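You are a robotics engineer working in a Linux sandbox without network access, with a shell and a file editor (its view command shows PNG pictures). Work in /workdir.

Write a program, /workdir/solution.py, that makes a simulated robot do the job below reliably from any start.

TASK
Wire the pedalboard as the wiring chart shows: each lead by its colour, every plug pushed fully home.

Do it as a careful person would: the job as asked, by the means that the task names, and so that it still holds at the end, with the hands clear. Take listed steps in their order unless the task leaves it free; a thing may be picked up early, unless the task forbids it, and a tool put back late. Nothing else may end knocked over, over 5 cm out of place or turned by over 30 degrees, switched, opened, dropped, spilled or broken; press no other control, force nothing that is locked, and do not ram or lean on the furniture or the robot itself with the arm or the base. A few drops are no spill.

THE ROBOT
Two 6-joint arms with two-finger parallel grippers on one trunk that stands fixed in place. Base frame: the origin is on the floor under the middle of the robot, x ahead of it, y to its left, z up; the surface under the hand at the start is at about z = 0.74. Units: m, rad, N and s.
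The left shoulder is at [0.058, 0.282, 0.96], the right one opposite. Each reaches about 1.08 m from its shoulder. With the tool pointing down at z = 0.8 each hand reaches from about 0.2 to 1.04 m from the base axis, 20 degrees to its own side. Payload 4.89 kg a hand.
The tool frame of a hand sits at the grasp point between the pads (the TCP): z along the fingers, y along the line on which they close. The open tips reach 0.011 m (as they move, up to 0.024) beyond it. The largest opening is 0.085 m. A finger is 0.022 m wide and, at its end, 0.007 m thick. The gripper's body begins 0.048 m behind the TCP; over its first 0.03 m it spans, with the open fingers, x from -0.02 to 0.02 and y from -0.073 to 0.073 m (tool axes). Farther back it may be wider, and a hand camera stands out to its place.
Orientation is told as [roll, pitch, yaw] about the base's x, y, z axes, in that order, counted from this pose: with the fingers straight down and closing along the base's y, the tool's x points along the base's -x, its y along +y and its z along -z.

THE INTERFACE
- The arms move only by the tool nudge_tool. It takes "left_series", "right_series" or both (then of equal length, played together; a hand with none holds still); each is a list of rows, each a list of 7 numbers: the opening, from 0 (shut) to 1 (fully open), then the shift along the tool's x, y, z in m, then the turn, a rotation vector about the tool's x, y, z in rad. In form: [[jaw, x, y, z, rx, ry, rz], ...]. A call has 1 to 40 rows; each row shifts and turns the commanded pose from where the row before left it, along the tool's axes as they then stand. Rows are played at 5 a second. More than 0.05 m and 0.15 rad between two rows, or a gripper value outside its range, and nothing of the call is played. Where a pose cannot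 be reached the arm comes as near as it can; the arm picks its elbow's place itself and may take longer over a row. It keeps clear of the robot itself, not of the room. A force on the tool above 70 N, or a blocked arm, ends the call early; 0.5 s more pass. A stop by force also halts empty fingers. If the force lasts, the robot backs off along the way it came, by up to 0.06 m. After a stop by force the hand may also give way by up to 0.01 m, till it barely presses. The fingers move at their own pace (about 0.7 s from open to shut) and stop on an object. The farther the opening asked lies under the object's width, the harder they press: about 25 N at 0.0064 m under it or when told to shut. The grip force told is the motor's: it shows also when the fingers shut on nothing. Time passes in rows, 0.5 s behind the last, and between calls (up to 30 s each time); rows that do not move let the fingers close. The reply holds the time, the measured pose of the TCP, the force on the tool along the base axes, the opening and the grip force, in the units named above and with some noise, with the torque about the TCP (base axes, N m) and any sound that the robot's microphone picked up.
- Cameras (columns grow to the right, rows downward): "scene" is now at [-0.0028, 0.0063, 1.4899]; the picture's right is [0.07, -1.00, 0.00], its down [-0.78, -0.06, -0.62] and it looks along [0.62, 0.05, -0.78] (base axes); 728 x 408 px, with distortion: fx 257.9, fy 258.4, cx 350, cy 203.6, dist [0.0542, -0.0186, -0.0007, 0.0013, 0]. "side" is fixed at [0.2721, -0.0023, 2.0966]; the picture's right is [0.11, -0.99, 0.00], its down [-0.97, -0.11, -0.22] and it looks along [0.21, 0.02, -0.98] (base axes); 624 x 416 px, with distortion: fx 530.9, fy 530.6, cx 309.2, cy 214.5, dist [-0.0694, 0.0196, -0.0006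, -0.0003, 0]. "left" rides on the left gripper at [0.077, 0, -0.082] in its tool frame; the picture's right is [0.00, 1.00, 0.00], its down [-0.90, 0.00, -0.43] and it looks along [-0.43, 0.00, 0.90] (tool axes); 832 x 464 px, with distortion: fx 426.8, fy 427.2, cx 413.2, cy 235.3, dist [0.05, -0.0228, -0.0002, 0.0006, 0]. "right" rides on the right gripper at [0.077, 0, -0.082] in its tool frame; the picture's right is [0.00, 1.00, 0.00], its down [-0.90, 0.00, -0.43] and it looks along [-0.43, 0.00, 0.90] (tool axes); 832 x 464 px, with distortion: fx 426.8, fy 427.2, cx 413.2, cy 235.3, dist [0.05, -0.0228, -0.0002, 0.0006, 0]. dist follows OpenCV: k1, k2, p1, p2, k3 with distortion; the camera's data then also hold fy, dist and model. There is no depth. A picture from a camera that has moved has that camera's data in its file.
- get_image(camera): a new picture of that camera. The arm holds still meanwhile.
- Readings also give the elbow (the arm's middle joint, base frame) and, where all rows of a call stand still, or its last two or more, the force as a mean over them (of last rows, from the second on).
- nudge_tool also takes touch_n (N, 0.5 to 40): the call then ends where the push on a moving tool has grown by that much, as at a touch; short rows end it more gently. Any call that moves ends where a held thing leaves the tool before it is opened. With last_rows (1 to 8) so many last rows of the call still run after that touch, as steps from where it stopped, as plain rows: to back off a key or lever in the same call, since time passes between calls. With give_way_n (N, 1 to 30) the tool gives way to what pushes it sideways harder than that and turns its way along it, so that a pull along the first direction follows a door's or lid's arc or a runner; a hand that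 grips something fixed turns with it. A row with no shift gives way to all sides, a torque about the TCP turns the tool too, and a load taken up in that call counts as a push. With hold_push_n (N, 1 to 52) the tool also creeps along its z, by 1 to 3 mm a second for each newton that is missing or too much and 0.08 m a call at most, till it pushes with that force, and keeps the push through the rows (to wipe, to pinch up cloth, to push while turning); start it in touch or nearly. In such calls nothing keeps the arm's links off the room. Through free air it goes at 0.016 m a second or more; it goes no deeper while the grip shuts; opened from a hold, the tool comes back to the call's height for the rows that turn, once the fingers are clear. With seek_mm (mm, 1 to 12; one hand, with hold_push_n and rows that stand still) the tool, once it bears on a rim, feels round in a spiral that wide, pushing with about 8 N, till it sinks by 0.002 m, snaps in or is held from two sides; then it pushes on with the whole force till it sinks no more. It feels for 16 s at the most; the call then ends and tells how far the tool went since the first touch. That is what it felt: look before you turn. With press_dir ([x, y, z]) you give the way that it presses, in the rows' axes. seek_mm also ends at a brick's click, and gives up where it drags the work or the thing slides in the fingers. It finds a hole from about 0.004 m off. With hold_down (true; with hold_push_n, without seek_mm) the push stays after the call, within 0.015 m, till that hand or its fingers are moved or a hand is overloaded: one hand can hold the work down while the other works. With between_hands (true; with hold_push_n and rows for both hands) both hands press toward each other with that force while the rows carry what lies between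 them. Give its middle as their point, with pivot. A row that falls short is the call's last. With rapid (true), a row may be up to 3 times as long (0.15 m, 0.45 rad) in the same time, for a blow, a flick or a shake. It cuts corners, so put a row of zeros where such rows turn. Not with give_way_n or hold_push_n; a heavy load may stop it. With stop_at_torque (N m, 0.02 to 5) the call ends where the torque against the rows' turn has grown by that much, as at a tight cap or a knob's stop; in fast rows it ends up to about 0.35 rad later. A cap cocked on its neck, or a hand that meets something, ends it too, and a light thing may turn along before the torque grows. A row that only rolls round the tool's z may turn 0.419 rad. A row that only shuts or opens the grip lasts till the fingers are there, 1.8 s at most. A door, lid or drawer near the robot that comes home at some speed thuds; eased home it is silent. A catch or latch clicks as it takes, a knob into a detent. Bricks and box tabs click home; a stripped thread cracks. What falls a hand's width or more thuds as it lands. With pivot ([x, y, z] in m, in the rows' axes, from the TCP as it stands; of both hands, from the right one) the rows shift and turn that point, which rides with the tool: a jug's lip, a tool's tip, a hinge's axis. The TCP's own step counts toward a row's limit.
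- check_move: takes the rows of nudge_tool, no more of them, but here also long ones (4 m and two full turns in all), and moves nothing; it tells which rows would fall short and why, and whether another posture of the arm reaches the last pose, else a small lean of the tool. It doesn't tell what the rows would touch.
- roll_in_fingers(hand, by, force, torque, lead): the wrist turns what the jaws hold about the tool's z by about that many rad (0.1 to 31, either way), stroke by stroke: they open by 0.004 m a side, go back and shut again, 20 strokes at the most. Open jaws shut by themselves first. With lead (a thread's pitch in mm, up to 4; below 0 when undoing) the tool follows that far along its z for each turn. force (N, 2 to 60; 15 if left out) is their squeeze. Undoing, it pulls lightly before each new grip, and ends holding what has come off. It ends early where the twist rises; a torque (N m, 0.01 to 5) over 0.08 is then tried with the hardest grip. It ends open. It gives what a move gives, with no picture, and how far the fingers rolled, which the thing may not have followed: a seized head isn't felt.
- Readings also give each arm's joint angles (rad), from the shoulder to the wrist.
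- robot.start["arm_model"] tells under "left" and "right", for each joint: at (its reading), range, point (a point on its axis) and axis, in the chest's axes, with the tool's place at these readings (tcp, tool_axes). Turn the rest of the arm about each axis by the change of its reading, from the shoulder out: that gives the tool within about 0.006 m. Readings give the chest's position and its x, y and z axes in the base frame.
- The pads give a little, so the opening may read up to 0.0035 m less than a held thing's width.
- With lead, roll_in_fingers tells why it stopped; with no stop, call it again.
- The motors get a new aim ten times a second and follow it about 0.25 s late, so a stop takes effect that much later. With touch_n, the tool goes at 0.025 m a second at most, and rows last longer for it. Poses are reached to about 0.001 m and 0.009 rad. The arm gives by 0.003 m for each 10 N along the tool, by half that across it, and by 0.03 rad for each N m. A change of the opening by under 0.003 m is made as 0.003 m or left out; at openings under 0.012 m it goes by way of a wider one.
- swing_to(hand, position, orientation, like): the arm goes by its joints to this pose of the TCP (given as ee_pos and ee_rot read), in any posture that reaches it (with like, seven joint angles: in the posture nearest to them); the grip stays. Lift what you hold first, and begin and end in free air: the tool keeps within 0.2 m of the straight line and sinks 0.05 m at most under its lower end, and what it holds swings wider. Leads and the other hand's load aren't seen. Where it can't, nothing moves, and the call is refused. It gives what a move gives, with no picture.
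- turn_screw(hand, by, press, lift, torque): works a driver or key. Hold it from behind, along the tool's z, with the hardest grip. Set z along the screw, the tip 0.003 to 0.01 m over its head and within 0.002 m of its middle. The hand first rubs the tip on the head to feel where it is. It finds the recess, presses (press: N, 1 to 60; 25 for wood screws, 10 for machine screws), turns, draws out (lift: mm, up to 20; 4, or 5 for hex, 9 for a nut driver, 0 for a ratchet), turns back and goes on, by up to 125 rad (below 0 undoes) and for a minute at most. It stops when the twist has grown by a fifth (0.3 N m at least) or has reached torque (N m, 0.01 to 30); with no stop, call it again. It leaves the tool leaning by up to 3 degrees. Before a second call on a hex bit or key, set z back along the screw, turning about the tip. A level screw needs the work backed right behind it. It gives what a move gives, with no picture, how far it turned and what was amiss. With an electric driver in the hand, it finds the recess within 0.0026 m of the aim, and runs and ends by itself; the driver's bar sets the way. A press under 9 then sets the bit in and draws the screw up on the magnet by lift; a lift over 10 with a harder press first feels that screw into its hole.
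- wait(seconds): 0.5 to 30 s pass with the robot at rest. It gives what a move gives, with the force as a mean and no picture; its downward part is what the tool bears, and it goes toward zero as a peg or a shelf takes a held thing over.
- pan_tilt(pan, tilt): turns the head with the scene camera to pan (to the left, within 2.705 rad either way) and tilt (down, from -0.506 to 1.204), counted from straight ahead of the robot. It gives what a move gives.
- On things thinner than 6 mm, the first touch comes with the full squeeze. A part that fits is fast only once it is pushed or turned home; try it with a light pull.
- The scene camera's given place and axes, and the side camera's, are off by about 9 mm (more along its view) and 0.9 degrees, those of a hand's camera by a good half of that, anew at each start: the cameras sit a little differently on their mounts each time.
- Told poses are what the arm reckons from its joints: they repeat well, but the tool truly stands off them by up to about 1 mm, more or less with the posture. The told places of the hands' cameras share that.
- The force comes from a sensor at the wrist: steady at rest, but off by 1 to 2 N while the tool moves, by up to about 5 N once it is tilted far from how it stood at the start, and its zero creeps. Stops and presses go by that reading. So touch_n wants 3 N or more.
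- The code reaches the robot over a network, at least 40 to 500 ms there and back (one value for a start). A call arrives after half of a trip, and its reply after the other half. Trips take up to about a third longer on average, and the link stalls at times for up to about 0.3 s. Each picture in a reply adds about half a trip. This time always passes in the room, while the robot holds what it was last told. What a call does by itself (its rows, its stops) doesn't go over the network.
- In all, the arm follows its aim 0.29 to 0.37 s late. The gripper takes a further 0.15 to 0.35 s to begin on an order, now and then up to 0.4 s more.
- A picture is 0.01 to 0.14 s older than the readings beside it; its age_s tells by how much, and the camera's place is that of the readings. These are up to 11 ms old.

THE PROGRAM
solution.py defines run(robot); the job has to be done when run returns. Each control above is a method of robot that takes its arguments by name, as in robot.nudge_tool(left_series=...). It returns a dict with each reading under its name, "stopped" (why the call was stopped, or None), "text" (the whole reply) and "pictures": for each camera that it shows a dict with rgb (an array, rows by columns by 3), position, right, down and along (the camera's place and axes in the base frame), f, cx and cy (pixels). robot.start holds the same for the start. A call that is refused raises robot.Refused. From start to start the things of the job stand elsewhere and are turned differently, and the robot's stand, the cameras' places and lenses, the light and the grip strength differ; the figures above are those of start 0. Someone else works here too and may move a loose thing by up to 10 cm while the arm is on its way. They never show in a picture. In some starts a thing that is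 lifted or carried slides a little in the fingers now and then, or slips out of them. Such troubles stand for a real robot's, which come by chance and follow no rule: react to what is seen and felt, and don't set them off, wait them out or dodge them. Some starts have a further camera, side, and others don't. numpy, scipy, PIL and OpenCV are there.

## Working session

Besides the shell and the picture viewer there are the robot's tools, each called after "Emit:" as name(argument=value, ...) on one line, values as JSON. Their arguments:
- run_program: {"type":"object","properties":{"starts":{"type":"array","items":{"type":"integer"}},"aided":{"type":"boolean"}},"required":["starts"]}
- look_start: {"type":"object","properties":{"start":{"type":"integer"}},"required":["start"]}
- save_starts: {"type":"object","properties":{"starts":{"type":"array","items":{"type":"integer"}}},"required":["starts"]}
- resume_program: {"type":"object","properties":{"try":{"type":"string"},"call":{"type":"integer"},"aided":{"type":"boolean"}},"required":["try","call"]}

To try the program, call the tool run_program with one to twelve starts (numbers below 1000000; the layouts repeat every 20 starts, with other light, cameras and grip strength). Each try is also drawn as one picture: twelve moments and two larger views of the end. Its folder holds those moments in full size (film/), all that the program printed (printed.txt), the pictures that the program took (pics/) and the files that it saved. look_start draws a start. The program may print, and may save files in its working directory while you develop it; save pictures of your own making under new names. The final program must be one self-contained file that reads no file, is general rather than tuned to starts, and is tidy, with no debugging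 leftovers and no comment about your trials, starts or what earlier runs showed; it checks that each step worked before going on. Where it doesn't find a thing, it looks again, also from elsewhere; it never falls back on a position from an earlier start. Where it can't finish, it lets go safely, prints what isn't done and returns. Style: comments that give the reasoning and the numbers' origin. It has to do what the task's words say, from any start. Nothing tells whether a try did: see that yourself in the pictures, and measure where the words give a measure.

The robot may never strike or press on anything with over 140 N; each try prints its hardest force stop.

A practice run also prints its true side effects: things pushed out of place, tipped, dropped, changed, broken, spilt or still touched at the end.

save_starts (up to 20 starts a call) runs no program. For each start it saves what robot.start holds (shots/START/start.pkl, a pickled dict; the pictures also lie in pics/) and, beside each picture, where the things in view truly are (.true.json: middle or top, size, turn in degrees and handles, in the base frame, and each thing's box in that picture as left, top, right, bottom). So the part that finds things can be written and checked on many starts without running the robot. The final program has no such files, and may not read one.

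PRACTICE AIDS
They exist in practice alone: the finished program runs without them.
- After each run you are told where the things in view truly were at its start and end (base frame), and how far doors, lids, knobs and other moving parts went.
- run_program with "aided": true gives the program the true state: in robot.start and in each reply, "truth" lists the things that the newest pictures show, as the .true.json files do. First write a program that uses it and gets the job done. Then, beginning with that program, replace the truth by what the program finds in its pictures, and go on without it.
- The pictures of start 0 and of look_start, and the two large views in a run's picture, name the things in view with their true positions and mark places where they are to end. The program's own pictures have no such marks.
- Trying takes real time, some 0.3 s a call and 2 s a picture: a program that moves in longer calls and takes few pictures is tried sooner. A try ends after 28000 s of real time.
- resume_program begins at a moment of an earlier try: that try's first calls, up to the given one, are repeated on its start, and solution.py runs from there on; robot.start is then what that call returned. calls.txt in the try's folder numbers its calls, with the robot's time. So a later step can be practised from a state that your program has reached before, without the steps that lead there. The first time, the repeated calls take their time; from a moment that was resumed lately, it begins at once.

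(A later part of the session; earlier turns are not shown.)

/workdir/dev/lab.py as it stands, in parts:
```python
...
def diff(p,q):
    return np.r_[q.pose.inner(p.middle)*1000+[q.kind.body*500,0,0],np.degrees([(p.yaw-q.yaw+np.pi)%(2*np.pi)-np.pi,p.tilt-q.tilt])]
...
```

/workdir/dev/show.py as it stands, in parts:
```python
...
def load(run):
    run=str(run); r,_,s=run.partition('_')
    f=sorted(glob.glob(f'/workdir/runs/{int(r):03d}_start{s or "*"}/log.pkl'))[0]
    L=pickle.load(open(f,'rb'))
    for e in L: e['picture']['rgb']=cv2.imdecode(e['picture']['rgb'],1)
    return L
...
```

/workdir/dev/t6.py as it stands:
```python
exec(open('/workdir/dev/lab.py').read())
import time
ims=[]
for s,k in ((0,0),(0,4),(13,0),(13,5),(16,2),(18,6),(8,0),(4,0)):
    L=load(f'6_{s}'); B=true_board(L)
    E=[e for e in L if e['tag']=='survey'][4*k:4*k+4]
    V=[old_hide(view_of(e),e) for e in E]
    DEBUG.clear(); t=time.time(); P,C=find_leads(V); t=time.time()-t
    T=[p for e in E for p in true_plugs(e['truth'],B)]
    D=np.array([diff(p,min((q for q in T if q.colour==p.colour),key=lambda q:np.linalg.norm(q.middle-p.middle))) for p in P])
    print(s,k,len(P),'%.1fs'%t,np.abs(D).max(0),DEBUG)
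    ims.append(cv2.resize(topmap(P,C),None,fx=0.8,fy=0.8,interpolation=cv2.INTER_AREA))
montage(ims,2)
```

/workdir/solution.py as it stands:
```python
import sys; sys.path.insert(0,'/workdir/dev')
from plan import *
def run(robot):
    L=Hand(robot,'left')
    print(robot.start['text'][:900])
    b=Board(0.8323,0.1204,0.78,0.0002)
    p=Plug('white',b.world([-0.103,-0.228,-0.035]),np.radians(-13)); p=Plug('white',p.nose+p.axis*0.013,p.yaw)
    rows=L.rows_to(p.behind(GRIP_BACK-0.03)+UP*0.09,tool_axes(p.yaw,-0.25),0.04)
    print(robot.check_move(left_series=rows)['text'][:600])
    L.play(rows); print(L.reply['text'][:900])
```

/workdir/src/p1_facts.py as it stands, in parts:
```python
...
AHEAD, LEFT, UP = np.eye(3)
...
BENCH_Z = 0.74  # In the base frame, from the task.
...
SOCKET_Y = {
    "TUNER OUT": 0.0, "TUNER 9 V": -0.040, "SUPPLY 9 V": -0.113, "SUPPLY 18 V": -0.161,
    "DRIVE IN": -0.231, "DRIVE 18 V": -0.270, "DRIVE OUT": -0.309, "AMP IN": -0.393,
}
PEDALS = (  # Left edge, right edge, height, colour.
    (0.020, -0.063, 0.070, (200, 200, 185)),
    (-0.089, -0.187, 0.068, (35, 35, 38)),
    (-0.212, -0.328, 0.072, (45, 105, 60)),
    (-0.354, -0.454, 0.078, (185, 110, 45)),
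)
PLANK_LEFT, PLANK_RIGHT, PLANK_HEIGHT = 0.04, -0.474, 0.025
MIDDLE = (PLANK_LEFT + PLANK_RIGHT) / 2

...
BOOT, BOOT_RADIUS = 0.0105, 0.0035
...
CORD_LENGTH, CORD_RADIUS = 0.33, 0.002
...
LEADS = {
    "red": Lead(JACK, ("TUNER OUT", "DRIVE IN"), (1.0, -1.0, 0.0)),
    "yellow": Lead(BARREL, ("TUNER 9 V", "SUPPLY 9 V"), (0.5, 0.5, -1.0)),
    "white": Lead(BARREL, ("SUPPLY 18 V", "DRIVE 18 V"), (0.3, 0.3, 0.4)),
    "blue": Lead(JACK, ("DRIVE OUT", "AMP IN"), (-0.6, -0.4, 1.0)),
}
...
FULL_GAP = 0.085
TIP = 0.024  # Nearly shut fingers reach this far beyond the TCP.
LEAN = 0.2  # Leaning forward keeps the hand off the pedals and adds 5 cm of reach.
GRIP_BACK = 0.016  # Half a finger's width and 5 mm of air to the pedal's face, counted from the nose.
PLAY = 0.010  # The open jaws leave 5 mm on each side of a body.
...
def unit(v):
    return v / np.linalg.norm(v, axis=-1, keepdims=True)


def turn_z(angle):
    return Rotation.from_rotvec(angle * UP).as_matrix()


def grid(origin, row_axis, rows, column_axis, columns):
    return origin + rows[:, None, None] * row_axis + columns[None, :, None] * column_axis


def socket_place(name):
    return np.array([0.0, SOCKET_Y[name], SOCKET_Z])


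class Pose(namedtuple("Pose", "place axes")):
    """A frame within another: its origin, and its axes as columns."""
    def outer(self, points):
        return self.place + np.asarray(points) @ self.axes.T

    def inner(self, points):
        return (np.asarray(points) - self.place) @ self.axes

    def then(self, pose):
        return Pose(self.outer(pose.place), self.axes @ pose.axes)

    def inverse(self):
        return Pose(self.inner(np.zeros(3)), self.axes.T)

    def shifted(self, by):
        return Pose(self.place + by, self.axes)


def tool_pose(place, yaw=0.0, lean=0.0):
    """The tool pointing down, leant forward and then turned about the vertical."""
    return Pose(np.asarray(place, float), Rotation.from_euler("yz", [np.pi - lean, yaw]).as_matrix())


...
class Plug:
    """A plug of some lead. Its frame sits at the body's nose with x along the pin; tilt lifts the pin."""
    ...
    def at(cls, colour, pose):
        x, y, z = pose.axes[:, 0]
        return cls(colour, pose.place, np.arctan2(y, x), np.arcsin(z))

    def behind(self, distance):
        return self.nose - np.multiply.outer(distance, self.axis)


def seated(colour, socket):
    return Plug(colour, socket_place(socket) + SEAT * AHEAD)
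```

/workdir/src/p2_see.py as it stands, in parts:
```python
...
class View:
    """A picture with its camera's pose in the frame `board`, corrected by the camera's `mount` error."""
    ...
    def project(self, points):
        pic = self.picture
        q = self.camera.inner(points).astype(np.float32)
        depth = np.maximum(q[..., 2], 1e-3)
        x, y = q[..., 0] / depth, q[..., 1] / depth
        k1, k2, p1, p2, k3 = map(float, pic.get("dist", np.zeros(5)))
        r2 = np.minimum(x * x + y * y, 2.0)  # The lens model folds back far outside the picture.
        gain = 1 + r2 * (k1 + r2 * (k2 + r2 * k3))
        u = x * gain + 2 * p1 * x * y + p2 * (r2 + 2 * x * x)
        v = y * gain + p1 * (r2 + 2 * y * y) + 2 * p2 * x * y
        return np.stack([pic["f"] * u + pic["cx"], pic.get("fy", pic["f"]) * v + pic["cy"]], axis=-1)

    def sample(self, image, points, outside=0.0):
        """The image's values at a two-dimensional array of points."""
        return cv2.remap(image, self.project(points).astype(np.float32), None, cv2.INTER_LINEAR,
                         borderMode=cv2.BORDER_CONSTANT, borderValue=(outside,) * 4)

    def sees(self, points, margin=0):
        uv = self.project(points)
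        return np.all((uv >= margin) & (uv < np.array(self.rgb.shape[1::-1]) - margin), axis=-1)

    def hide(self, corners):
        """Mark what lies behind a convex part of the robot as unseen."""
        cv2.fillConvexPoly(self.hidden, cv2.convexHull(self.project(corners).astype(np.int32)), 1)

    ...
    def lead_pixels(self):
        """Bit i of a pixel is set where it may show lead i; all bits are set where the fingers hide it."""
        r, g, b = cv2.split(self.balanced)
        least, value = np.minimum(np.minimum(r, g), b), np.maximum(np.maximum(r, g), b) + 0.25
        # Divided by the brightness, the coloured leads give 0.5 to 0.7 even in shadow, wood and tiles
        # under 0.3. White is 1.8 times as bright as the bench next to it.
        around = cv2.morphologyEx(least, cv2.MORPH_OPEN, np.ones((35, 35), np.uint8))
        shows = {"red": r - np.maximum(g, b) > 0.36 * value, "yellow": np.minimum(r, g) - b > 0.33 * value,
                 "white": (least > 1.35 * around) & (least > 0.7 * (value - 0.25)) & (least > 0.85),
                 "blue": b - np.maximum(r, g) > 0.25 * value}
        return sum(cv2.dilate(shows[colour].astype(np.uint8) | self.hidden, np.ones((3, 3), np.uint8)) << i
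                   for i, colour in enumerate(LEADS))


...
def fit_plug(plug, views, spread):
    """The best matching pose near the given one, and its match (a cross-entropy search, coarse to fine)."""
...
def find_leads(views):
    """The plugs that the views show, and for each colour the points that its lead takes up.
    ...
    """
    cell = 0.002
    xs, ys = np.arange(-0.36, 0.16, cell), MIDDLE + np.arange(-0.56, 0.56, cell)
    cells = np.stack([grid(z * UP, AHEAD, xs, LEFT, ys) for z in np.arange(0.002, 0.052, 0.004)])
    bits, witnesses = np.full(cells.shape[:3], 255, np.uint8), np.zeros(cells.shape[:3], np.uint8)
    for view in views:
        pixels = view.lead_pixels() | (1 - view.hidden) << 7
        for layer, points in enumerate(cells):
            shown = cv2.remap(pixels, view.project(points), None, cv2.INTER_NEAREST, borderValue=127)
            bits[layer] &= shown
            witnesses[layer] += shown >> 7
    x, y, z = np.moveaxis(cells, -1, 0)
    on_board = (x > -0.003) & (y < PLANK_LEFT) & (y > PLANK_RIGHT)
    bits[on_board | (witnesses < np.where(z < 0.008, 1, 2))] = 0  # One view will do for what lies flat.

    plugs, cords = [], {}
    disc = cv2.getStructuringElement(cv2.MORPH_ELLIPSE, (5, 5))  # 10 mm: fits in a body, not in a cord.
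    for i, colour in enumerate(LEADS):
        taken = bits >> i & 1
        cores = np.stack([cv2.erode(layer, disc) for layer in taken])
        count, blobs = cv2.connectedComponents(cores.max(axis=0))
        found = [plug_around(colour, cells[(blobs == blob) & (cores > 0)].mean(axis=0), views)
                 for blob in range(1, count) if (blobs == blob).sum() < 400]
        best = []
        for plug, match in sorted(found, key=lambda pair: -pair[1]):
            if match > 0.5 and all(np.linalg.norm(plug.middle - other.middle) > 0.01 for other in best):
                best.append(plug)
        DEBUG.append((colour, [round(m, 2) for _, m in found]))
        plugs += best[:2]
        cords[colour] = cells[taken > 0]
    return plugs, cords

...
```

View /workdir/v/a.png

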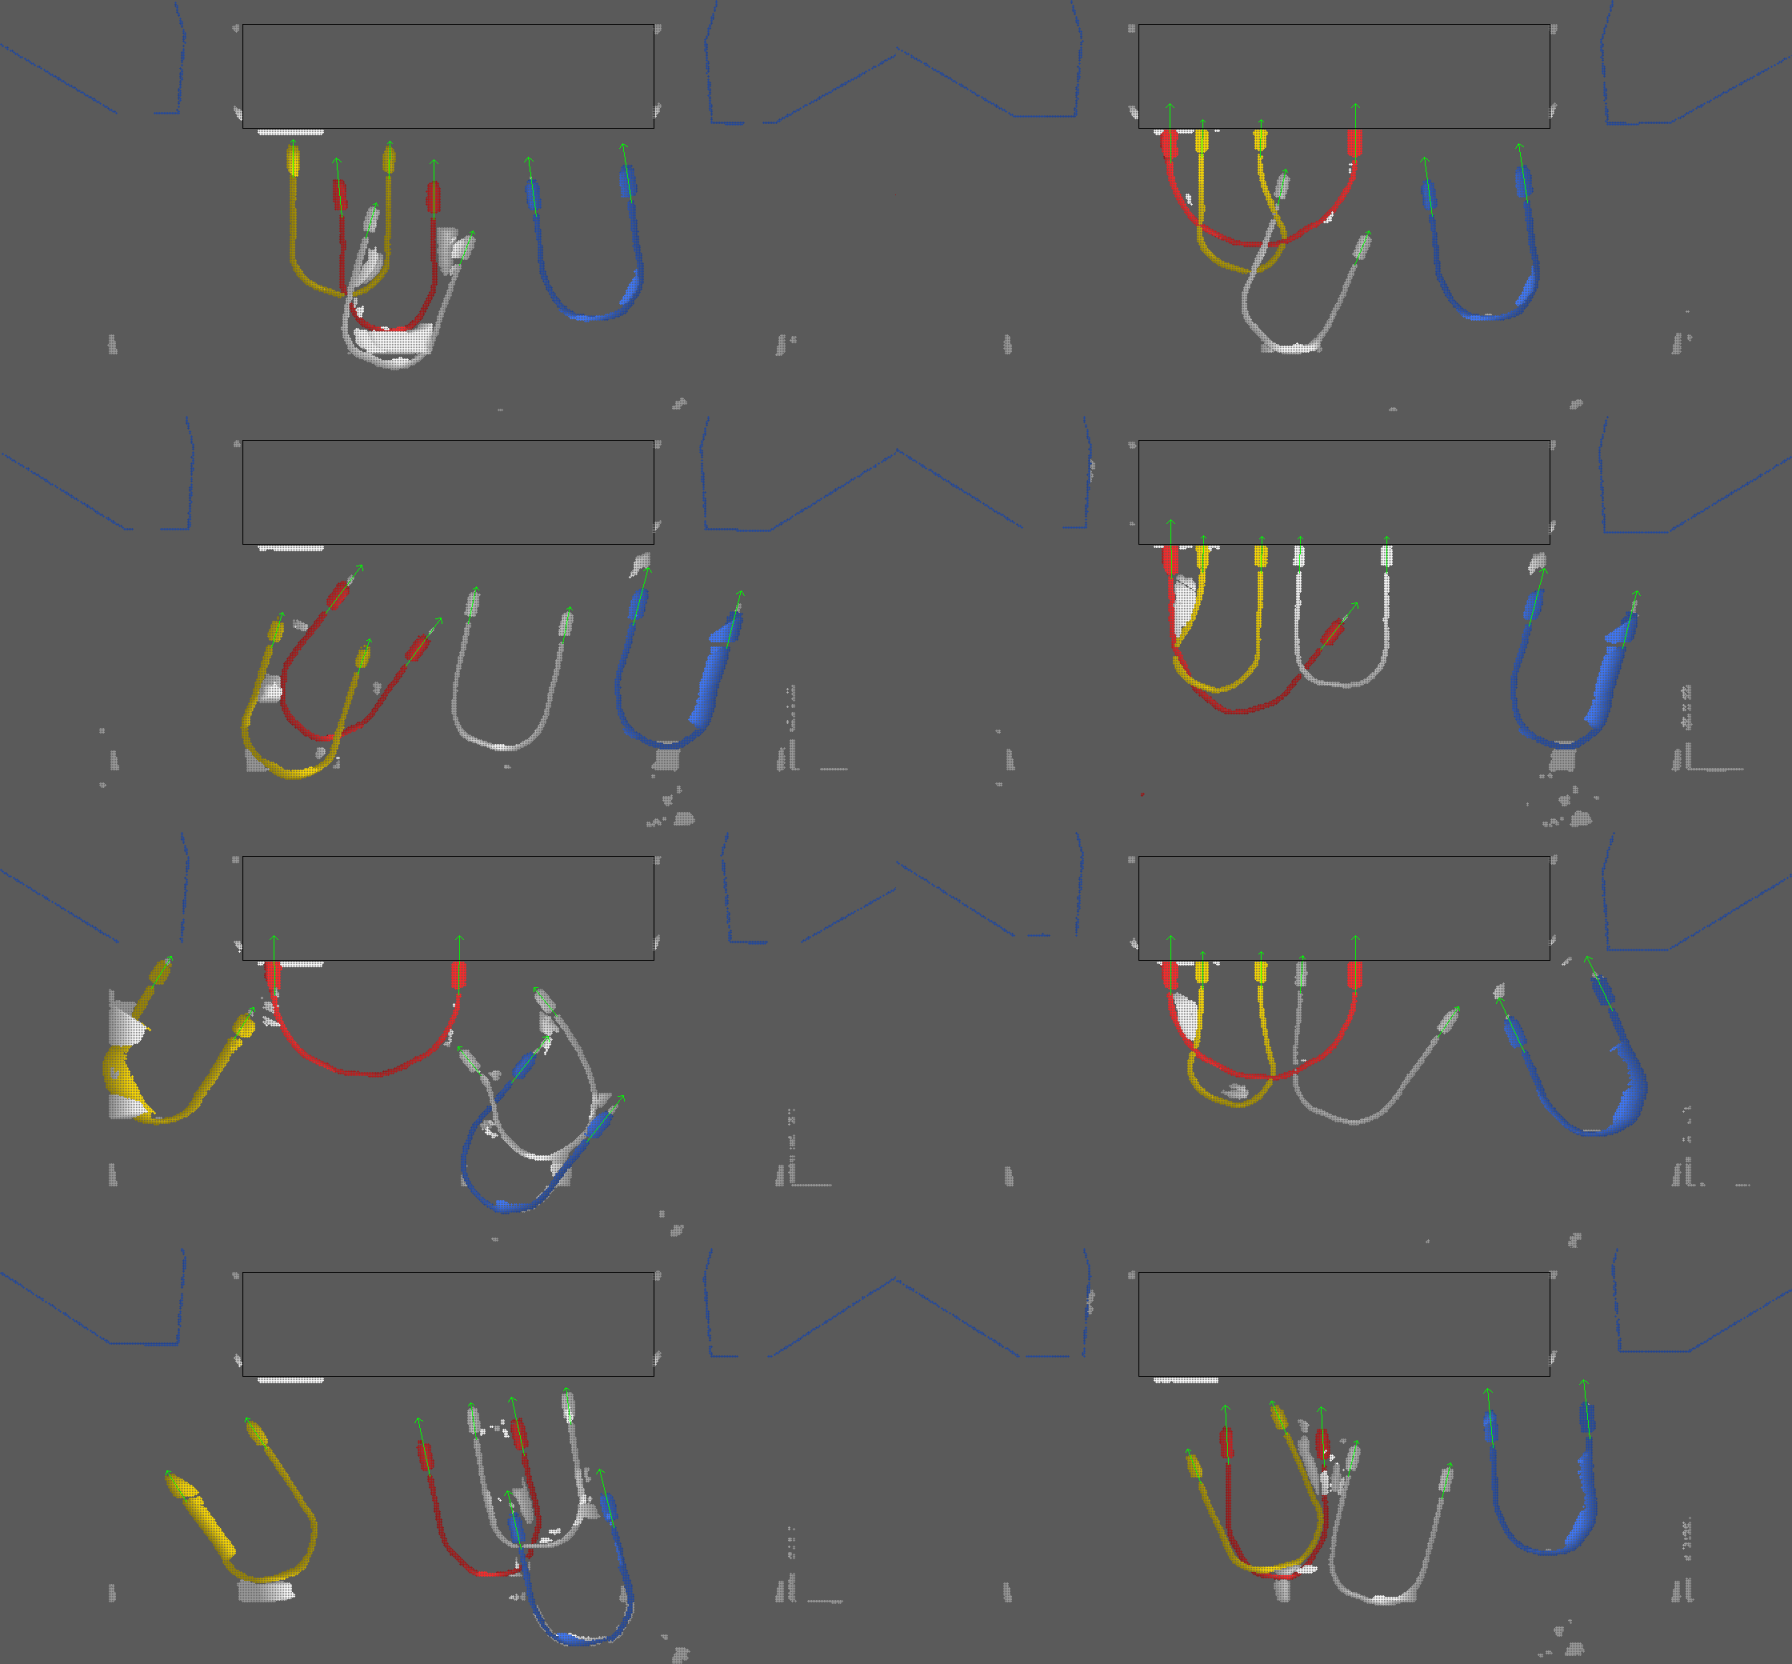

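```bash
cd /workdir; python3 - <<'E'
s=open('src/p2_see.py').read()
s=s.replace('''        around = cv2.morphologyEx(least, cv2.MORPH_OPEN, np.ones((35, 35), np.uint8))
''','''        around = cv2.medianBlur(np.clip(80 * least, 0, 255).astype(np.uint8), 51) / 80
''')
s=s.replace('''(least > 1.35 * around) & (least > 0.7 * (value - 0.25)) & (least > 0.85)''','''(least > 1.3 * np.maximum(around, 0.8)) & (least > 0.7 * (value - 0.25))''')
s=s.replace('''cv2.dilate(shows[colour].astype(np.uint8) | self.hidden, np.ones((3, 3), np.uint8)) << i''','''(cv2.dilate(shows[colour].astype(np.uint8), np.ones((3, 3), np.uint8)) | self.hidden) << i''')
s=s.replace("on_board = (x > -0.003)","on_board = (x > -0.007)")
s+='''

def board_colours():
    """Points on the board and on the bench before it, and the logarithms of their colours."""
    parts = []

    def patch(origin, axis, length, y_left, y_right, rgb):
        points = grid(origin, axis, np.arange(0.003, length, 0.008), LEFT, np.arange(y_right + 0.003, y_left, 0.008))
        parts.append(np.hstack(np.broadcast_arrays(points.reshape(-1, 3), np.log(np.add(rgb, 20.0)))))

    for y_left, y_right, height, rgb in PEDALS:
        patch(height * UP, AHEAD, 0.04, y_left, y_right, rgb)
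        patch(PLANK_HEIGHT * UP, UP, height - PLANK_HEIGHT, y_left, y_right, 0.8 * np.array(rgb))
    for one, other in zip(PEDALS, PEDALS[1:]):
        patch(PLANK_HEIGHT * UP, UP, 0.005, one[1], other[0], PLANK_COLOUR)
    patch(np.zeros(3), UP, PLANK_HEIGHT, PLANK_LEFT, PLANK_RIGHT, PLANK_COLOUR)
    patch(np.zeros(3), -AHEAD, 0.02, PLANK_LEFT, PLANK_RIGHT, BENCH_COLOUR)
    return np.split(np.vstack(parts), 2, axis=1)


def find_board(view):
    """The board's pose in the base frame at which its colours correlate best with a view, and how well."""
    points, colours = board_colours()
    image = np.log(cv2.GaussianBlur(view.rgb.astype(np.float32), (0, 0), 1.5) + 20)
    best = np.array([0.8, 0.0, 0.0])  # The first pass covers all that the hands can reach on the bench.
    for steps, counts, thin in (((0.012, 0.02, 0.06), (25, 16, 7), 5), ((0.002, 0.003, 0.012), (7, 7, 5), 1)):
        xs, ys, yaws = (at + step * np.arange(-n, n + 1) for at, step, n in zip(best, steps, counts))
        places = grid(BENCH_Z * UP, AHEAD, xs, LEFT, ys).reshape(-1, 3)
        wanted = colours[::thin] - colours[::thin].mean(axis=0)
        score = -1.0
        for yaw in yaws:
            seen = view.sample(image, places[:, None] + (points[::thin] - MIDDLE * LEFT) @ turn_z(yaw).T,
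                               float(np.median(image)))
            seen -= seen.mean(axis=1, keepdims=True)
            match = (seen * wanted).sum(axis=(1, 2)) / np.sqrt((seen ** 2).sum(axis=(1, 2)) * (wanted ** 2).sum() + 1)
            if match.max() > score:
                score, best = match.max(), np.r_[places[match.argmax(), :2], yaw]
    axes = turn_z(best[2])
    return Pose(np.r_[best[:2], BENCH_Z] - MIDDLE * axes[:, 1], axes), score


def find_sockets(view, names, reach):
    """Where the view shows these empty sockets on the plane of the faces, within reach of their places."""
    cell, half = 0.0002, 28
    span = np.arange(-round(reach / cell) - half, round(reach / cell) + half + 1) * cell
    radius = np.hypot(*np.mgrid[-half:half + 1, -half:half + 1]) * cell
    disc = (radius <= half * cell).astype(np.float32)
    grey = view.rgb.astype(np.float32).mean(axis=2)
    scores = {}
    for name in names:
        if not view.sees(socket_place(name), 15):
            continue
        hole = 0.0029 if name.endswith("V") else 0.0033
        # A dark hole, a thin bright ring, and a face of any shade: both contrasts are fitted freely.
        shapes = np.stack([disc, disc * np.clip((radius - hole) / 0.0008 + 0.5, 0, 1),
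                           disc * np.exp(-0.5 * ((radius - hole - 0.0005) / 0.0005) ** 2)], axis=-1)
        basis, signs = np.linalg.qr(shapes.reshape(-1, 3))
        basis = (basis * np.sign(np.diag(signs))).reshape(shapes.shape).astype(np.float32)
        points = grid(socket_place(name), UP, span, LEFT, span)
        patch = view.sample(grey, points)
        level, step, ring = (cv2.matchTemplate(patch, basis[..., i].copy(), cv2.TM_CCORR) for i in range(3))
        variance = cv2.matchTemplate(patch ** 2, disc, cv2.TM_CCORR) - level ** 2
        explained = np.maximum(step, 0) ** 2 + np.maximum(ring, 0) ** 2
        scores[name] = (explained / (variance + 4.0 * disc.sum()), points[half:-half, half:-half])
    if not scores:
        return {}
    # All sockets are off by nearly the same amount, which tells them from the letters above them.
    votes = sum(cv2.dilate(score, np.ones((21, 21), np.uint8)) + 0.1 * score for score, _ in scores.values())
    window = cv2.dilate((votes == votes.max()).astype(np.uint8), np.ones((31, 31), np.uint8))
    found = {}
    for name, (score, points) in scores.items():
        _, best, _, (column, row) = cv2.minMaxLoc(score * window)
        if best > 0.6:
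            found[name] = points[row, column]
    return found


def adjust(sightings, board):
    """The board's pose and the camera's mount error that best explain (picture, {socket: pixel}) pairs."""
    def misfit(x):
        pixels = [View(picture, Pose(x[:3], turn_z(x[3])), x[4:]).project([socket_place(name) for name in found])
                  - list(found.values()) for picture, found in sightings]
        # The priors are the task's figures for the arm's error and for a hand camera's.
        return np.r_[np.concatenate(pixels).ravel() / 0.3, (x[2] - BENCH_Z) / 0.0005, x[4:7] / 0.005, x[7:] / 0.01]

    start = np.r_[board.place, np.arctan2(board.axes[1, 0], board.axes[0, 0]), np.zeros(6)]
    fit = least_squares(misfit, start, loss="soft_l1", f_scale=2.0, x_scale=0.001)
    return Pose(fit.x[:3], turn_z(fit.x[3])), fit.x[4:], 0.3 * float(np.median(np.abs(fit.fun[:-7])))
'''
s=s.replace("q = self.camera.inner(points).astype(np.float32)","q = self.camera.inner(points)")
s=s.replace("cv2.remap(pixels, view.project(points), None","cv2.remap(pixels, view.project(points).astype(np.float32), None")
open('src/p2_see.py','w').write(s)
s=open('src/p1_facts.py').read()
s=s.replace("MIDDLE = (","PLANK_COLOUR, BENCH_COLOUR = (30, 18, 15), (80, 82, 85)\nMIDDLE = (")
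s=s.replace("(1.0, -1.0, 0.0)","(1.2, -1.2, 0.0)").replace("(0.3, 0.3, 0.4)","(0.25, 0.25, 0.3)").replace("(-0.6, -0.4, 1.0)","(-1.0, -0.6, 1.6)")
open('src/p1_facts.py','w').write(s)
E
cat > src/p3_plan.py <<'E'


# ---------------------------------------------------------------- planning

def grip_pose(plug):
    """The tool's pose for holding a body: its axis 3 mm less than a radius inside the fingertips."""
    tool = tool_pose(plug.behind(GRIP_BACK), plug.yaw, LEAN + plug.tilt)
    return tool.shifted(-tool.axes[:, 2] * (TIP + 0.003 - plug.kind.radius))


def clearance(tool, gap, points):
    """The least distance from the points to the gripper, the space between its fingers included."""
    x, y, z = tool.inner(points).reshape(-1, 3).T
    half_x = np.interp(z, [-0.05, -0.035, -0.015], [0.02, 0.013, 0.011])
    half_y = gap / 2 + np.interp(z, [-0.07, -0.024, -0.017, 0.016, 0.018], [0.054, 0.030, 0.0135, 0.0135, 0.007])
    return float(np.max([np.abs(x) - half_x, np.abs(y) - half_y, z - TIP - 0.004], axis=0).min(initial=1.0))


def room_to_grip(plug, points):
    return clearance(grip_pose(plug), 2 * plug.kind.radius + PLAY, points)


def surface(plug):
    """Points on the two sides and on the top of a plug."""
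    axis = plug.behind(np.linspace(-plug.kind.pin, plug.kind.body + BOOT, 16))
    body = plug.behind(np.linspace(0, plug.kind.body, 8))
    return np.vstack([axis] + [body + plug.pose.axes @ way * plug.kind.radius for way in (LEFT, -LEFT, UP)])


def likely_cord(one, other):
    """How a cord will run between two plugs: a Bezier curve of its length that sags by 3 cm."""
    t = np.linspace(0, 1, 70)[:, None]
    for handle in np.arange(0.02, 0.3, 0.01):
        cord = ((1 - t) ** 3 * one.tail + 3 * t * (1 - t) ** 2 * (one.tail - handle * one.axis)
                + 3 * t ** 2 * (1 - t) * (other.tail - handle * other.axis) + t ** 3 * other.tail)
        if np.linalg.norm(np.diff(cord, axis=0), axis=1).sum() >= CORD_LENGTH:
            break
    cord[:, 2] = np.maximum(cord[:, 2] - 0.03 * np.sin(np.pi * t[:, 0]) ** 2, CORD_RADIUS)
    return cord


def in_socket(plug, socket):
    """Whether the plug's pin is in that socket, however far."""
    off = plug.nose - socket_place(socket)
    return np.hypot(*off[1:]) < 0.006 and off[0] > -plug.kind.pin - 0.001 and plug.axis[0] > 0.9


def assign(plugs):
    """Give each plug its socket: the one it is in, else left to left, which keeps a cord from crossing itself."""
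    goals = {}
    for colour, lead in LEADS.items():
        free = sorted((p for p in plugs if p.colour == colour), key=lambda p: -p.middle[1])
        for socket in lead.sockets:
            goals.update({socket: plug for plug in free if in_socket(plug, socket)})
        free = [plug for plug in free if plug not in goals.values()]
        goals.update(zip((socket for socket in lead.sockets if socket not in goals), free))
    return goals


def rank(plugs, cords, done):
    """The open sockets as (cost, room, socket), with the best one to fill next first.

    A seated plug and its hanging cord keep the fingers from what lies below them, so all orders are
    weighed by the room that they leave for each grip and by how far they drag a lead's loose end.
    """
    @lru_cache(None)
    def lead_after(colour, filled):
        sockets = [s for s in LEADS[colour].sockets if s in plugs]
        ends = {s: seated(colour, s) if s in filled - done else plugs[s] for s in sockets}
        if filled <= done or len(ends) < 2:
            return ends, cords[colour], 0.0
        drag = 0.0
        for loose in set(sockets) - filled:
            pull = (ends[min(filled)].tail - ends[loose].tail) * [1, 1, 0]
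            drag = max(0.0, np.linalg.norm(pull) - 0.24)  # The stiff cord spans this much without pulling.
            ends[loose] = Plug(colour, ends[loose].nose + drag * unit(pull), ends[loose].yaw)
        return ends, likely_cord(*ends.values()), drag

    @lru_cache(None)
    def room(socket, own_filled, colour, filled):
        plug = lead_after(plugs[socket].colour, own_filled)[0][socket]
        ends, cord, _ = lead_after(colour, filled)
        points = [surface(other) for other in ends.values() if other is not plug]
        return room_to_grip(plug, np.vstack(points + [cord if colour != plug.colour else cord[:0]]))

    def step(socket, filled):
        parts = {colour: filled & set(lead.sockets) for colour, lead in LEADS.items()}
        own = plugs[socket].colour
        least = min(room(socket, parts[own], colour, part) for colour, part in parts.items())
        half_wired = sum(len(part) == 1 for colour, part in parts.items() if colour != own)
        drag = lead_after(own, parts[own] | {socket})[2]
        return 10 * np.exp(-max(least, -0.005) / 0.005) + 10 * drag + 0.2 * half_wired, least

    @lru_cache(None)
    def rest(filled):
        return min((step(s, filled)[0] + rest(filled | {s}) for s in plugs if s not in filled), default=0.0)

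    done = frozenset(done)
    return sorted((cost + rest(done | {s}), least, s) for s in plugs if s not in done for cost, least in [step(s, done)])
E
cat > src/p4_hand.py <<'E'


# ---------------------------------------------------------------- the hands

class Setback(Exception):
    """A step did not work out; the next round looks afresh."""


class Hand:
    """One arm, moved in the board's frame as its own camera and joints reckon it."""

    def __init__(self, robot, name, board):
        self.robot, self.name, self.board = robot, name, board
        self.side = 1 if name == "left" else -1
        self.reply = robot.start
        self.mount = np.zeros(6)
        self.gap = FULL_GAP

    def read(self, what):
        return np.array(self.reply[f"{self.name}_{what}"])

    @property
    def pose(self):
        axes = Rotation.from_euler("xyz", self.read("ee_rot")).as_matrix() @ tool_pose(UP).axes
        return self.board.inverse().then(Pose(self.read("ee_pos"), axes))

    def play(self, rows, **options):
        """Play rows of shift and turn. Returns whether they ran to their end."""
        rows = [[self.gap / FULL_GAP, *map(float, row)] for row in rows]
        for first in range(0, len(rows), 40):
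            self.reply = self.robot.nudge_tool(**{f"{self.name}_series": rows[first:first + 40]}, **options)
            if self.reply["stopped"]:
                return False
        return True

    def move(self, *poses, step=0.04, **options):
        """Go through the poses in straight lines, by `step` a row."""
        rows, start = [], self.pose
        for pose in poses:
            shift, turn = start.inverse().then(pose)
            turn = Rotation.from_matrix(turn).as_rotvec()
            count = int(np.ceil(max(np.linalg.norm(shift) / step, np.linalg.norm(turn) / 0.12, 1)))
            rows += [np.r_[Rotation.from_rotvec(-turn * i / count).apply(shift), turn] / count for i in range(count)]
            start = pose
        return self.play(rows, **options)

    def shift(self, by, **options):
        return self.move(self.pose.shifted(by), **options)

    def go(self, *poses, **options):
        """Like move, but it has to arrive: an arm at the end of its reach falls short without a stop."""
        self.move(*poses, **options)
        if np.linalg.norm(self.pose.place - poses[-1].place) > 0.005:
            raise Setback(f"the {self.name} hand did not arrive")

    def settle(self, pose, lever=np.zeros(3)):
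        """Work off the joints' dead band of about 1 mm, for the point `lever` of the tool's frame."""
        for _ in range(4):
            error = pose.outer(lever) - self.pose.outer(lever)
            if np.linalg.norm(error) < 0.0004:
                break
            self.shift(error)

    def grip(self, gap):
        self.gap = gap
        self.play([np.zeros(6)])
        return float(self.read("grip_width"))

    def look(self):
        view = View(self.robot.get_image(camera=self.name)["pictures"][self.name], self.board, self.mount)
        inside = float(self.read("grip_width")) / 2
        for side in (-1, 1):
            view.hide(self.pose.outer([(x, side * (inside + y), z) for x in (-0.015, 0.015) for y, z in (
                (0.0, TIP + 0.002), (0.017, TIP + 0.002), (0.036, -0.024), (0.06, -0.05), (0.0, -0.05))]))
        return view

    def rise(self, height=0.13):
        """Straight up till the fingertips clear the pedals."""
        return self.pose.shifted(max(0.0, height - self.pose.place[2]) * UP)

    def park(self):
        """Up and off to the hand's own side, clear of the board and of the other arm."""
        aside = self.board.inverse().then(tool_pose([0.45, 0.5 * self.side, 1.03], 0.0, LEAN))
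        if np.linalg.norm(self.pose.place - aside.place) > 0.01:
            self.move(self.rise(0.18), aside)

    def stretch(self, tool):
        """The distance from the shoulder's upright axis to the wrist, 0.24 m behind the TCP (arm model)."""
        wrist = self.board.outer(tool.outer([0.0, 0.0, -0.24]))
        return np.hypot(wrist[0] - 0.06, wrist[1] - 0.42 * self.side)

    def calibrate(self):
        """Fit the board's pose and the camera's mount to the empty sockets, seen from five sides."""
        sightings, error = [], np.inf
        self.gap = FULL_GAP
        for back, across, height, yaw, lean in ((0.13, 0.0, 0.13, 0.0, 0.55), (0.09, 0.09, 0.11, -0.5, 0.55),
                                                (0.09, -0.09, 0.11, 0.5, 0.55), (0.04, 0.0, 0.13, 0.0, 0.15),
                                                (0.05, 0.08 * self.side, 0.09, 0.0, 0.45)):
            self.move(tool_pose([-back, MIDDLE + 0.05 * self.side + across, height], yaw, lean))
            view = self.look()
            found = find_sockets(view, SOCKET_Y, 0.008 if sightings else 0.03)
            if len(found) >= 2:
                sightings.append((view.picture, {name: view.project(point) for name, point in found.items()}))
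                self.board, self.mount, error = adjust(sightings, self.board)
        return len(sightings) >= 3 and error < 0.5
E
python3 dev/t6.py | cut -c1-230
```

```text
0 0 8 2.6s [1.6 0.9 0.9 0.5 1.3] [('red', [0.8, 0.79]), ('yellow', [0.8, 0.81]), ('white', [0.46, 0.88, 0.87]), ('blue', [0.82, 0.83])]
0 4 8 2.0s [1.5 1.1 1.  1.3 1.7] [('red', [0.77, 0.81]), ('yellow', [0.75, 0.73]), ('white', [0.36, 0.87, 0.84]), ('blue', [0.8, 0.82])]
13 0 8 2.7s [2.1 2.1 3.4 1.2 1.8] [('red', [0.75, 0.79]), ('yellow', [0.37, 0.44, 0.43, 0.77, 0.79]), ('white', [0.0, 0.41, 0.35, 0.85, 0.87]), ('blue', [0.84, 0.82])]
13 5 8 1.9s [2.4 1.2 4.1 1.  1.4] [('red', [0.74, 0.77]), ('yellow', [0.76, 0.74]), ('white', [0.0, 0.37, 0.37, 0.8, 0.76]), ('blue', [0.84, 0.82])]
16 2 8 2.2s [1.  0.9 2.1 1.2 3.1] [('red', [0.82, 0.78]), ('yellow', [0.35, 0.33, 0.83, 0.8]), ('white', [0.35, 0.86, 0.87]), ('blue', [0.82, 0.84])]
18 6 8 1.8s [1.2 1.6 2.9 0.6 1.1] [('red', [0.79, 0.8]), ('yellow', [0.79, 0.79]), ('white', [0.5, 0.33, 0.85, 0.85]), ('blue', [0.84, 0.83])]
8 0 8 2.0s [1.1 1.  2.2 0.4 1.6] [('red', [0.77, 0.78]), ('yellow', [0.83, 0.79]), ('white', [0.48, 0.84, 0.84]), ('blue', [0.83, 0.8])]
4 0 8 2.0s [1.2 1.6 2.6 0.6 2.5] [('red', [0.8, 0.79]), ('yellow', [0.81, 0.8]), ('white', [0.32, 0.85, 0.85]), ('blue', [0.82, 0.78])]
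```

View /workdir/v/a.png

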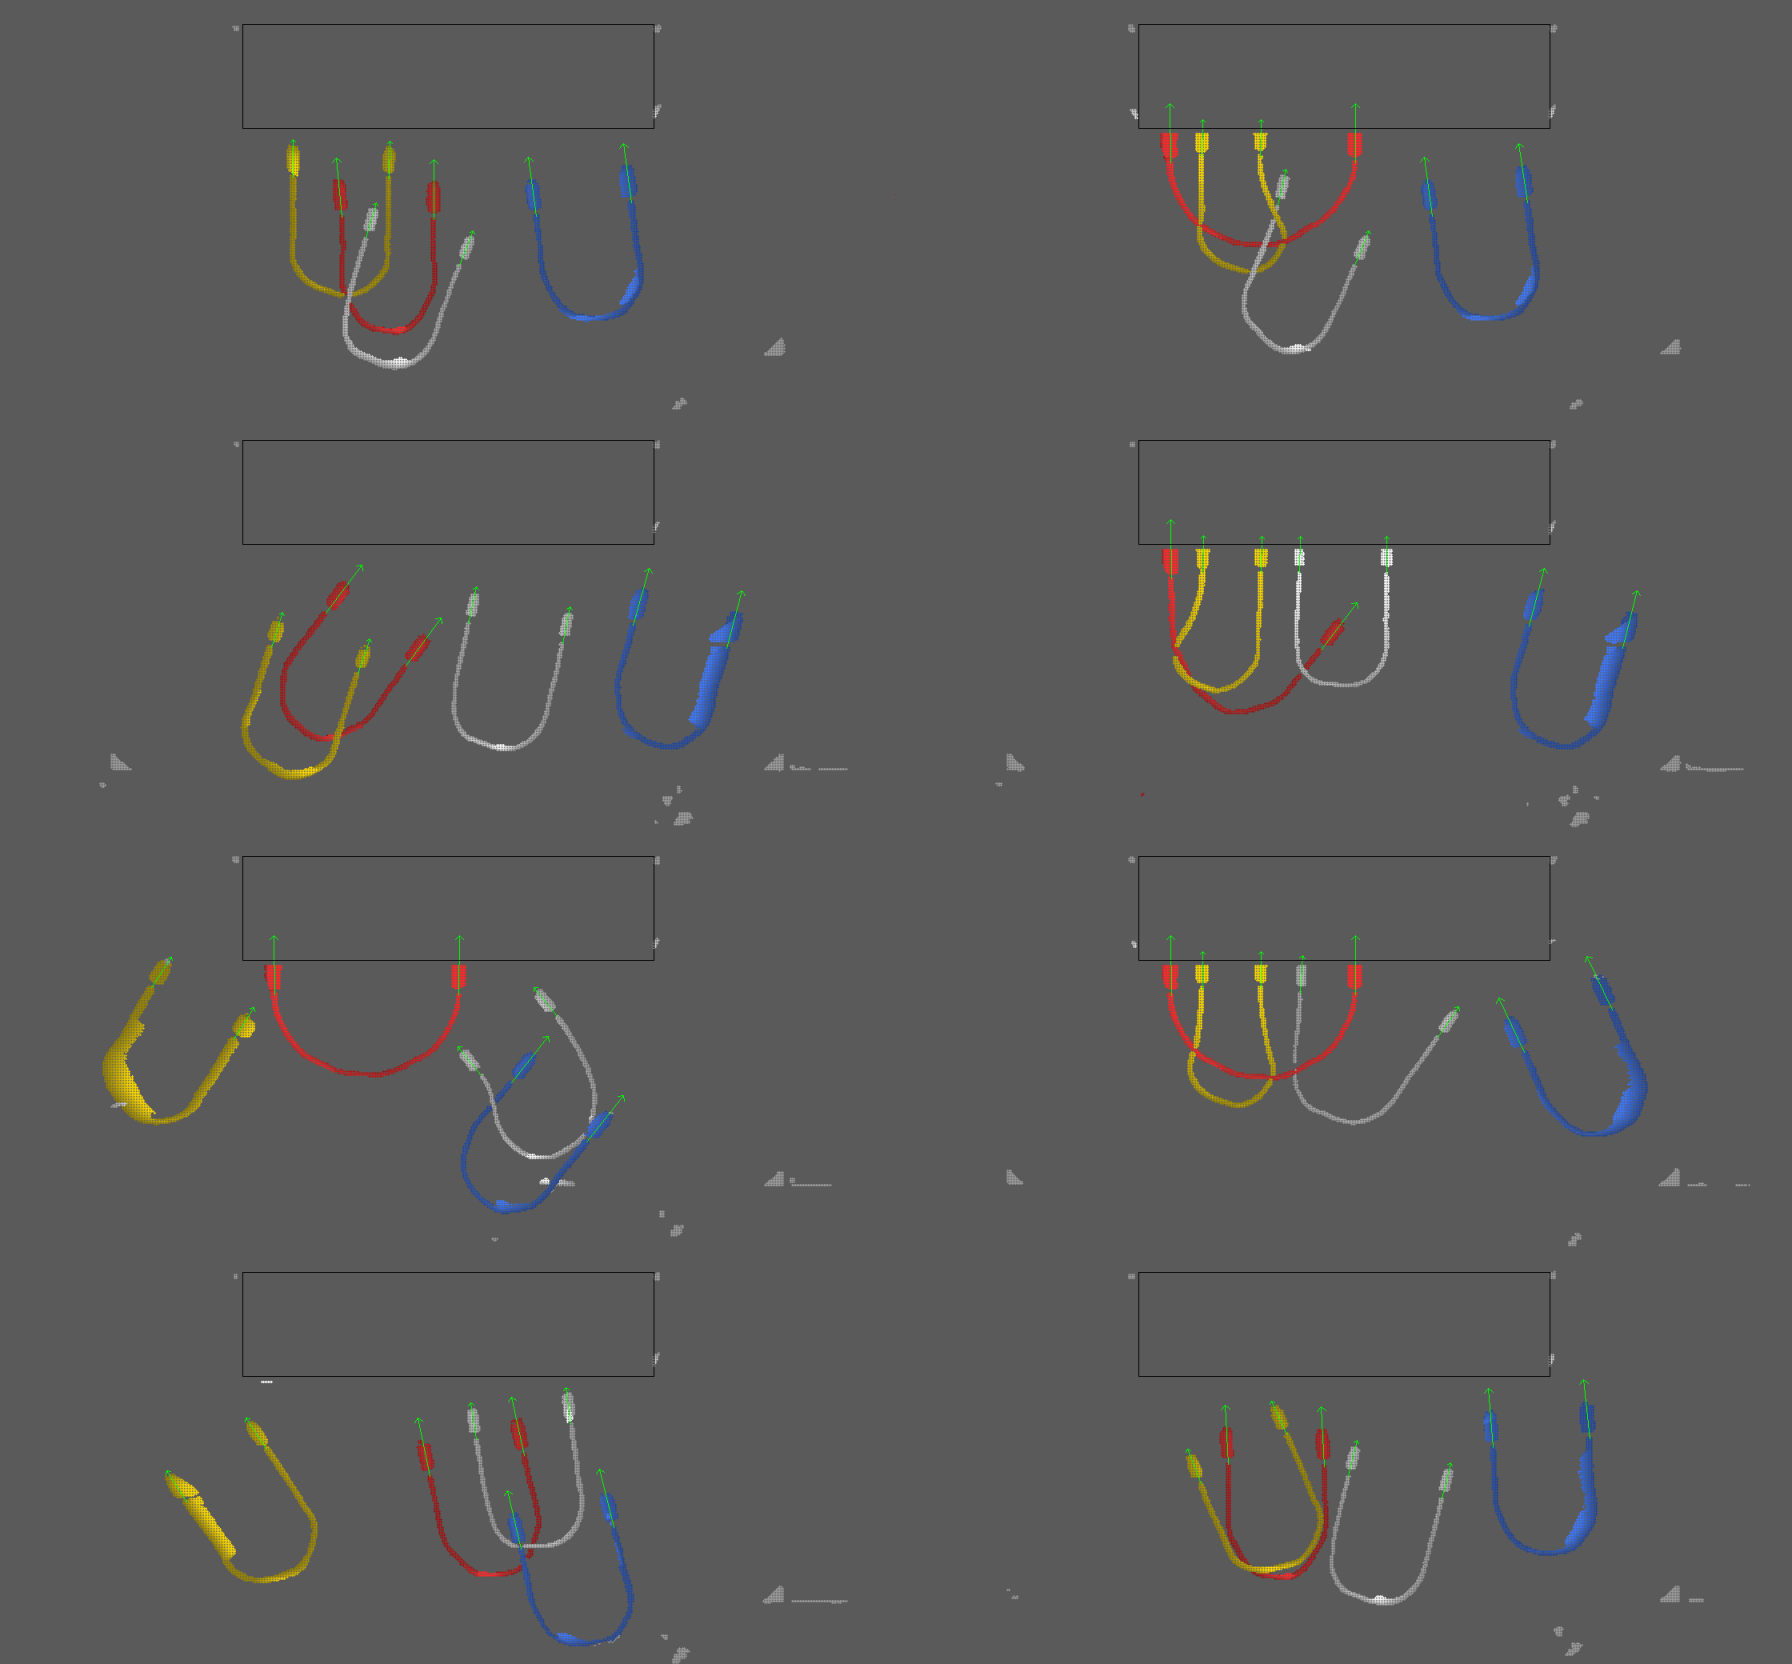

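```bash
cd /workdir; sed -i 's/if match > 0.5 and all/if match > 0.58 and all/' src/p2_see.py
cat > src/p5_job.py <<'E'


# ---------------------------------------------------------------- one plug

def inspect(hand, plug):
    """Measure a plug from two places above it, and end over it with the jaws ready."""
    tool = grip_pose(plug)
    above = tool.shifted(-0.095 * tool.axes[:, 2])
    aside = above.shifted(0.07 * hand.side * tool.axes[:, 1] + 0.01 * UP)
    hand.gap = 2 * plug.kind.radius + PLAY
    views = []
    for pose in (aside, above):
        hand.go(pose)
        views.append(hand.look())
    found, match = fit_plug(plug, views, (0.003, 0.003, 0.003, 0.06, 0.06))
    trace("inspect", hand, found, match)
    if match < 0.55:
        raise Setback("the plug is no longer where it was seen")
    return found


def pick(hand, plug):
    """Grip the plug's body. Returns the plug's pose in the tool's frame."""
    tool = grip_pose(plug)
    down = tool.axes[:, 2]
    arrived = (hand.move(tool.shifted(-0.06 * down)) and hand.move(tool.shifted(-0.006 * down), touch_n=5)
               and hand.move(tool.shifted(0.0015 * down), step=0.002, touch_n=4))
    if not arrived:  # The last rows may meet the bench, which makes for the deepest grip there is.
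        if hand.pose.place[2] > tool.place[2] + 0.002:
            raise Setback("something is under the fingers")
        hand.shift(0.001 * UP)
    width = hand.grip(0.0)
    trace("pick", hand, arrived, (hand.pose.place - tool.place) * 1000, width)
    if abs(width - 2 * plug.kind.radius) > 0.001:
        raise Setback("the fingers did not close on the body alone")
    # Closing has centred the plug between the pads and turned it parallel to them.
    nose, axis = hand.pose.inner(plug.nose) * [1, 0, 1], plug.axis @ hand.pose.axes * [1, 0, 1]
    return Pose(nose, np.stack([unit(axis), LEFT, np.cross(unit(axis), LEFT)], axis=1))


def holding(held, nose, yaw=0.0):
    """The tool's pose that puts the held plug level, with its nose at a place."""
    return Pose(np.asarray(nose), turn_z(yaw)).then(held.inverse())


def carry(hand, held, kind, nose, yaw=0.0):
    """Take the held plug to a place: back from the pedals' faces, then over the seated plugs."""
    goal = holding(held, nose, yaw)
    start, over = hand.pose, goal.shifted((CARRY_Z - nose[2]) * UP)
    back = start.shifted(0.006 * UP + min(0.0, -(GRIP_BACK + kind.pin + STANDOFF) - start.place[0]) * AHEAD)
    hand.go(back, back.shifted((over.place[2] - back.place[2]) * UP), over, goal, step=0.02)


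def sight(hand, held, colour, socket):
    """One picture shows the held plug and its socket. Returns the plug's pose in the tool and the socket's place."""
    view = hand.look()
    expected = Plug.at(colour, hand.pose.then(held))
    plug, match = fit_plug(expected, [view], (0.002, 0.001, 0.002, 0.02, 0.05))
    mouth = socket_place(socket)
    seen = find_sockets(view, [socket], 0.003).get(socket, mouth)
    ray = unit(seen - view.camera.place)
    mouth = view.camera.place + ray * ((mouth - view.camera.place) @ ray)
    trace("sight", hand, plug, match, (plug.middle - expected.middle) * 1000, np.degrees([plug.yaw - expected.yaw, plug.tilt - expected.tilt]), (mouth - socket_place(socket)) * 1000)
    if match < 0.3 or np.linalg.norm(plug.middle - expected.middle) > 0.0025 or plug.axis @ expected.axis < np.cos(0.08):
        raise Setback("the plug has moved in the fingers")
    return hand.pose.inverse().then(plug.pose), mouth


def let_go(hand, kind):
    hand.grip(2 * kind.radius + 0.008)
    hand.shift(-0.035 * hand.pose.axes[:, 2], step=0.012)
    hand.move(hand.rise())


# ---------------------------------------------------------------- the whole job

def get_ready(robot):
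    """Find the board and calibrate both hands on it."""
    board, _ = find_board(View(robot.start["pictures"]["scene"]))
    hands = [Hand(robot, name, board) for name in ("left", "right")]
    for hand in hands:
        hand.park()
    board, score = find_board(View(robot.get_image(camera="scene")["pictures"]["scene"]))
    for hand in hands:
        hand.board = board
        ok = hand.calibrate()
        trace("calibrated", hand, score, ok, hand.board.place * 1000, hand.board.axes[1, 0] * 1000, hand.mount * 1000)
        board = hand.board
        hand.park()
    return hands


def survey(hands):
    """All plugs and cords, from two places a hand; while a plug is missing, from further places."""
    views = []
    for places in (((0.12, 0.23, 0.28), (0.21, 0.13, 0.28)), ((0.16, 0.34, 0.30), (0.28, 0.20, 0.33))):
        for back, aside, height in places:
            for hand in hands:
                hand.gap = 0.0
                hand.move(hand.rise(), tool_pose([-back, MIDDLE + aside * hand.side, height], 0.0, -0.2))
                views.append(hand.look())
        plugs, cords = find_leads(views)
        if len(plugs) == len(SOCKET_Y):
            break
    return assign(plugs), cords
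E
sed -i 's/^PLAY = 0.010.*/&\nSTANDOFF = 0.012  # From this far the pin no longer hides the socket from the camera.\nCARRY_Z = 0.062  # A carried plug passes 7 mm above a seated one./' src/p1_facts.py
cat > dev/tail.py <<'E'

# ======== dev only
import pickle
np.set_printoptions(precision=1,suppress=True,linewidth=250)
LOG=[]; STATE={}
def _fmt(a):
    if isinstance(a,Hand): return '%s@%.0f'%(a.name[0],a.reply['time'])
    if isinstance(a,Plug): return '%s%s y%.1f t%.1f'%(a.colour[0],a.nose*1000,np.degrees(a.yaw),np.degrees(a.tilt))
    if isinstance(a,(float,np.floating)): return '%.4g'%a
    return str(a)
def trace(*a):
    print(' '.join(map(_fmt,a)))
_look=Hand.look
def _logged(self):
    import sys
    class Spy:
        def get_image(s,**k):
            s.q=robot.get_image(**k); return s.q
    robot=self.robot; self.robot=spy=Spy()
    try: v=_look(self)
    finally: self.robot=robot
    p=dict(v.picture); p['rgb']=cv2.imencode('.png',v.rgb)[1]
    STATE[self.name]=(tuple(self.board),self.mount); STATE['truth']=spy.q.get('truth')
    LOG.append(dict(tag=sys._getframe(1).f_code.co_name,hand=self.name,picture=p,truth=spy.q.get('truth'),mount=self.mount,board=tuple(self.board),tool=tuple(self.pose),width=float(self.read('grip_width')),time=self.reply['time']))
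    return v
Hand.look=_logged
def save():
    pickle.dump(LOG,open('log.pkl','wb')); pickle.dump(STATE,open('state.pkl','wb'))
def restore(robot,run):
    S=pickle.load(open(f'/workdir/runs/{run}/state.pkl','rb')); hands=[]
    for n in ('left','right'):
        h=Hand(robot,n,Pose(*S[n][0])); h.mount=S[n][1]; h.gap=float(h.read('grip_width')); hands.append(h)
    return hands
def heard(h): return [l[:40] for l in h.reply['text'].split('\n') if 'heard' in l]
E
cat > dev/x1.py <<'E'
def run(robot):
    try:
        hands=get_ready(robot)
        done=set()
        for rnd in range(3):
            plugs,cords=survey(hands)
            O=rank(plugs,cords,done); trace([(round(float(c),1),round(r*1000),s) for c,r,s in O[:4]])
            s=O[0][2]; p=plugs[s]
            h,o=sorted(hands,key=lambda h:max(h.stretch(grip_pose(q)) for q in (p,seated(p.colour,s))))
            o.park()
            p=inspect(h,p); held=pick(h,p); k=p.kind
            carry(h,held,k,socket_place(s)-(k.pin+STANDOFF)*AHEAD)
            held,mouth=sight(h,held,p.colour,s)
            t=holding(held,mouth-(k.pin+0.002)*AHEAD); h.move(t,step=0.005); h.settle(t,held.outer(k.pin*AHEAD))
            out=[]
            for i in range(45):
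                n=h.pose.outer(held.place)-mouth
                st=0.001 if n[0]>-0.012 or n[0]<-k.pin+0.004 else 0.003
                h.play([np.r_[st*AHEAD@h.pose.axes,0,0,0],np.zeros(6),np.zeros(6)])
                n=h.pose.outer(held.place)-mouth; F=h.read('wrist_force')
                out.append('%s F%s p%.3f %s'%(n*1000,F,h.read('ee_rot')[1],heard(h) or ''))
                if F[0]<-24: break
            print('\n'.join(out))
            h.look(); h.shift(-0.006*AHEAD,step=0.002); trace(h.pose.outer(held.place)*1000-mouth*1000,h.read('wrist_force'))
            let_go(h,k); done.add(s)
    finally: save()
E
cat > build.py <<'E'
import sys,glob
src=''.join(open(f).read() for f in sorted(glob.glob('/workdir/src/p*.py')))
if len(sys.argv)>1:
    src+=open('/workdir/dev/tail.py').read()+open(f'/workdir/dev/{sys.argv[1]}.py').read()
else:
    src='\n'.join(l for l in src.split('\n') if not l.strip().startswith(('trace(','DEBUG')))
compile(src,'solution.py','exec'); open('/workdir/solution.py','w').write(src)
E
python3 build.py x1
```

```text
(no output)
```

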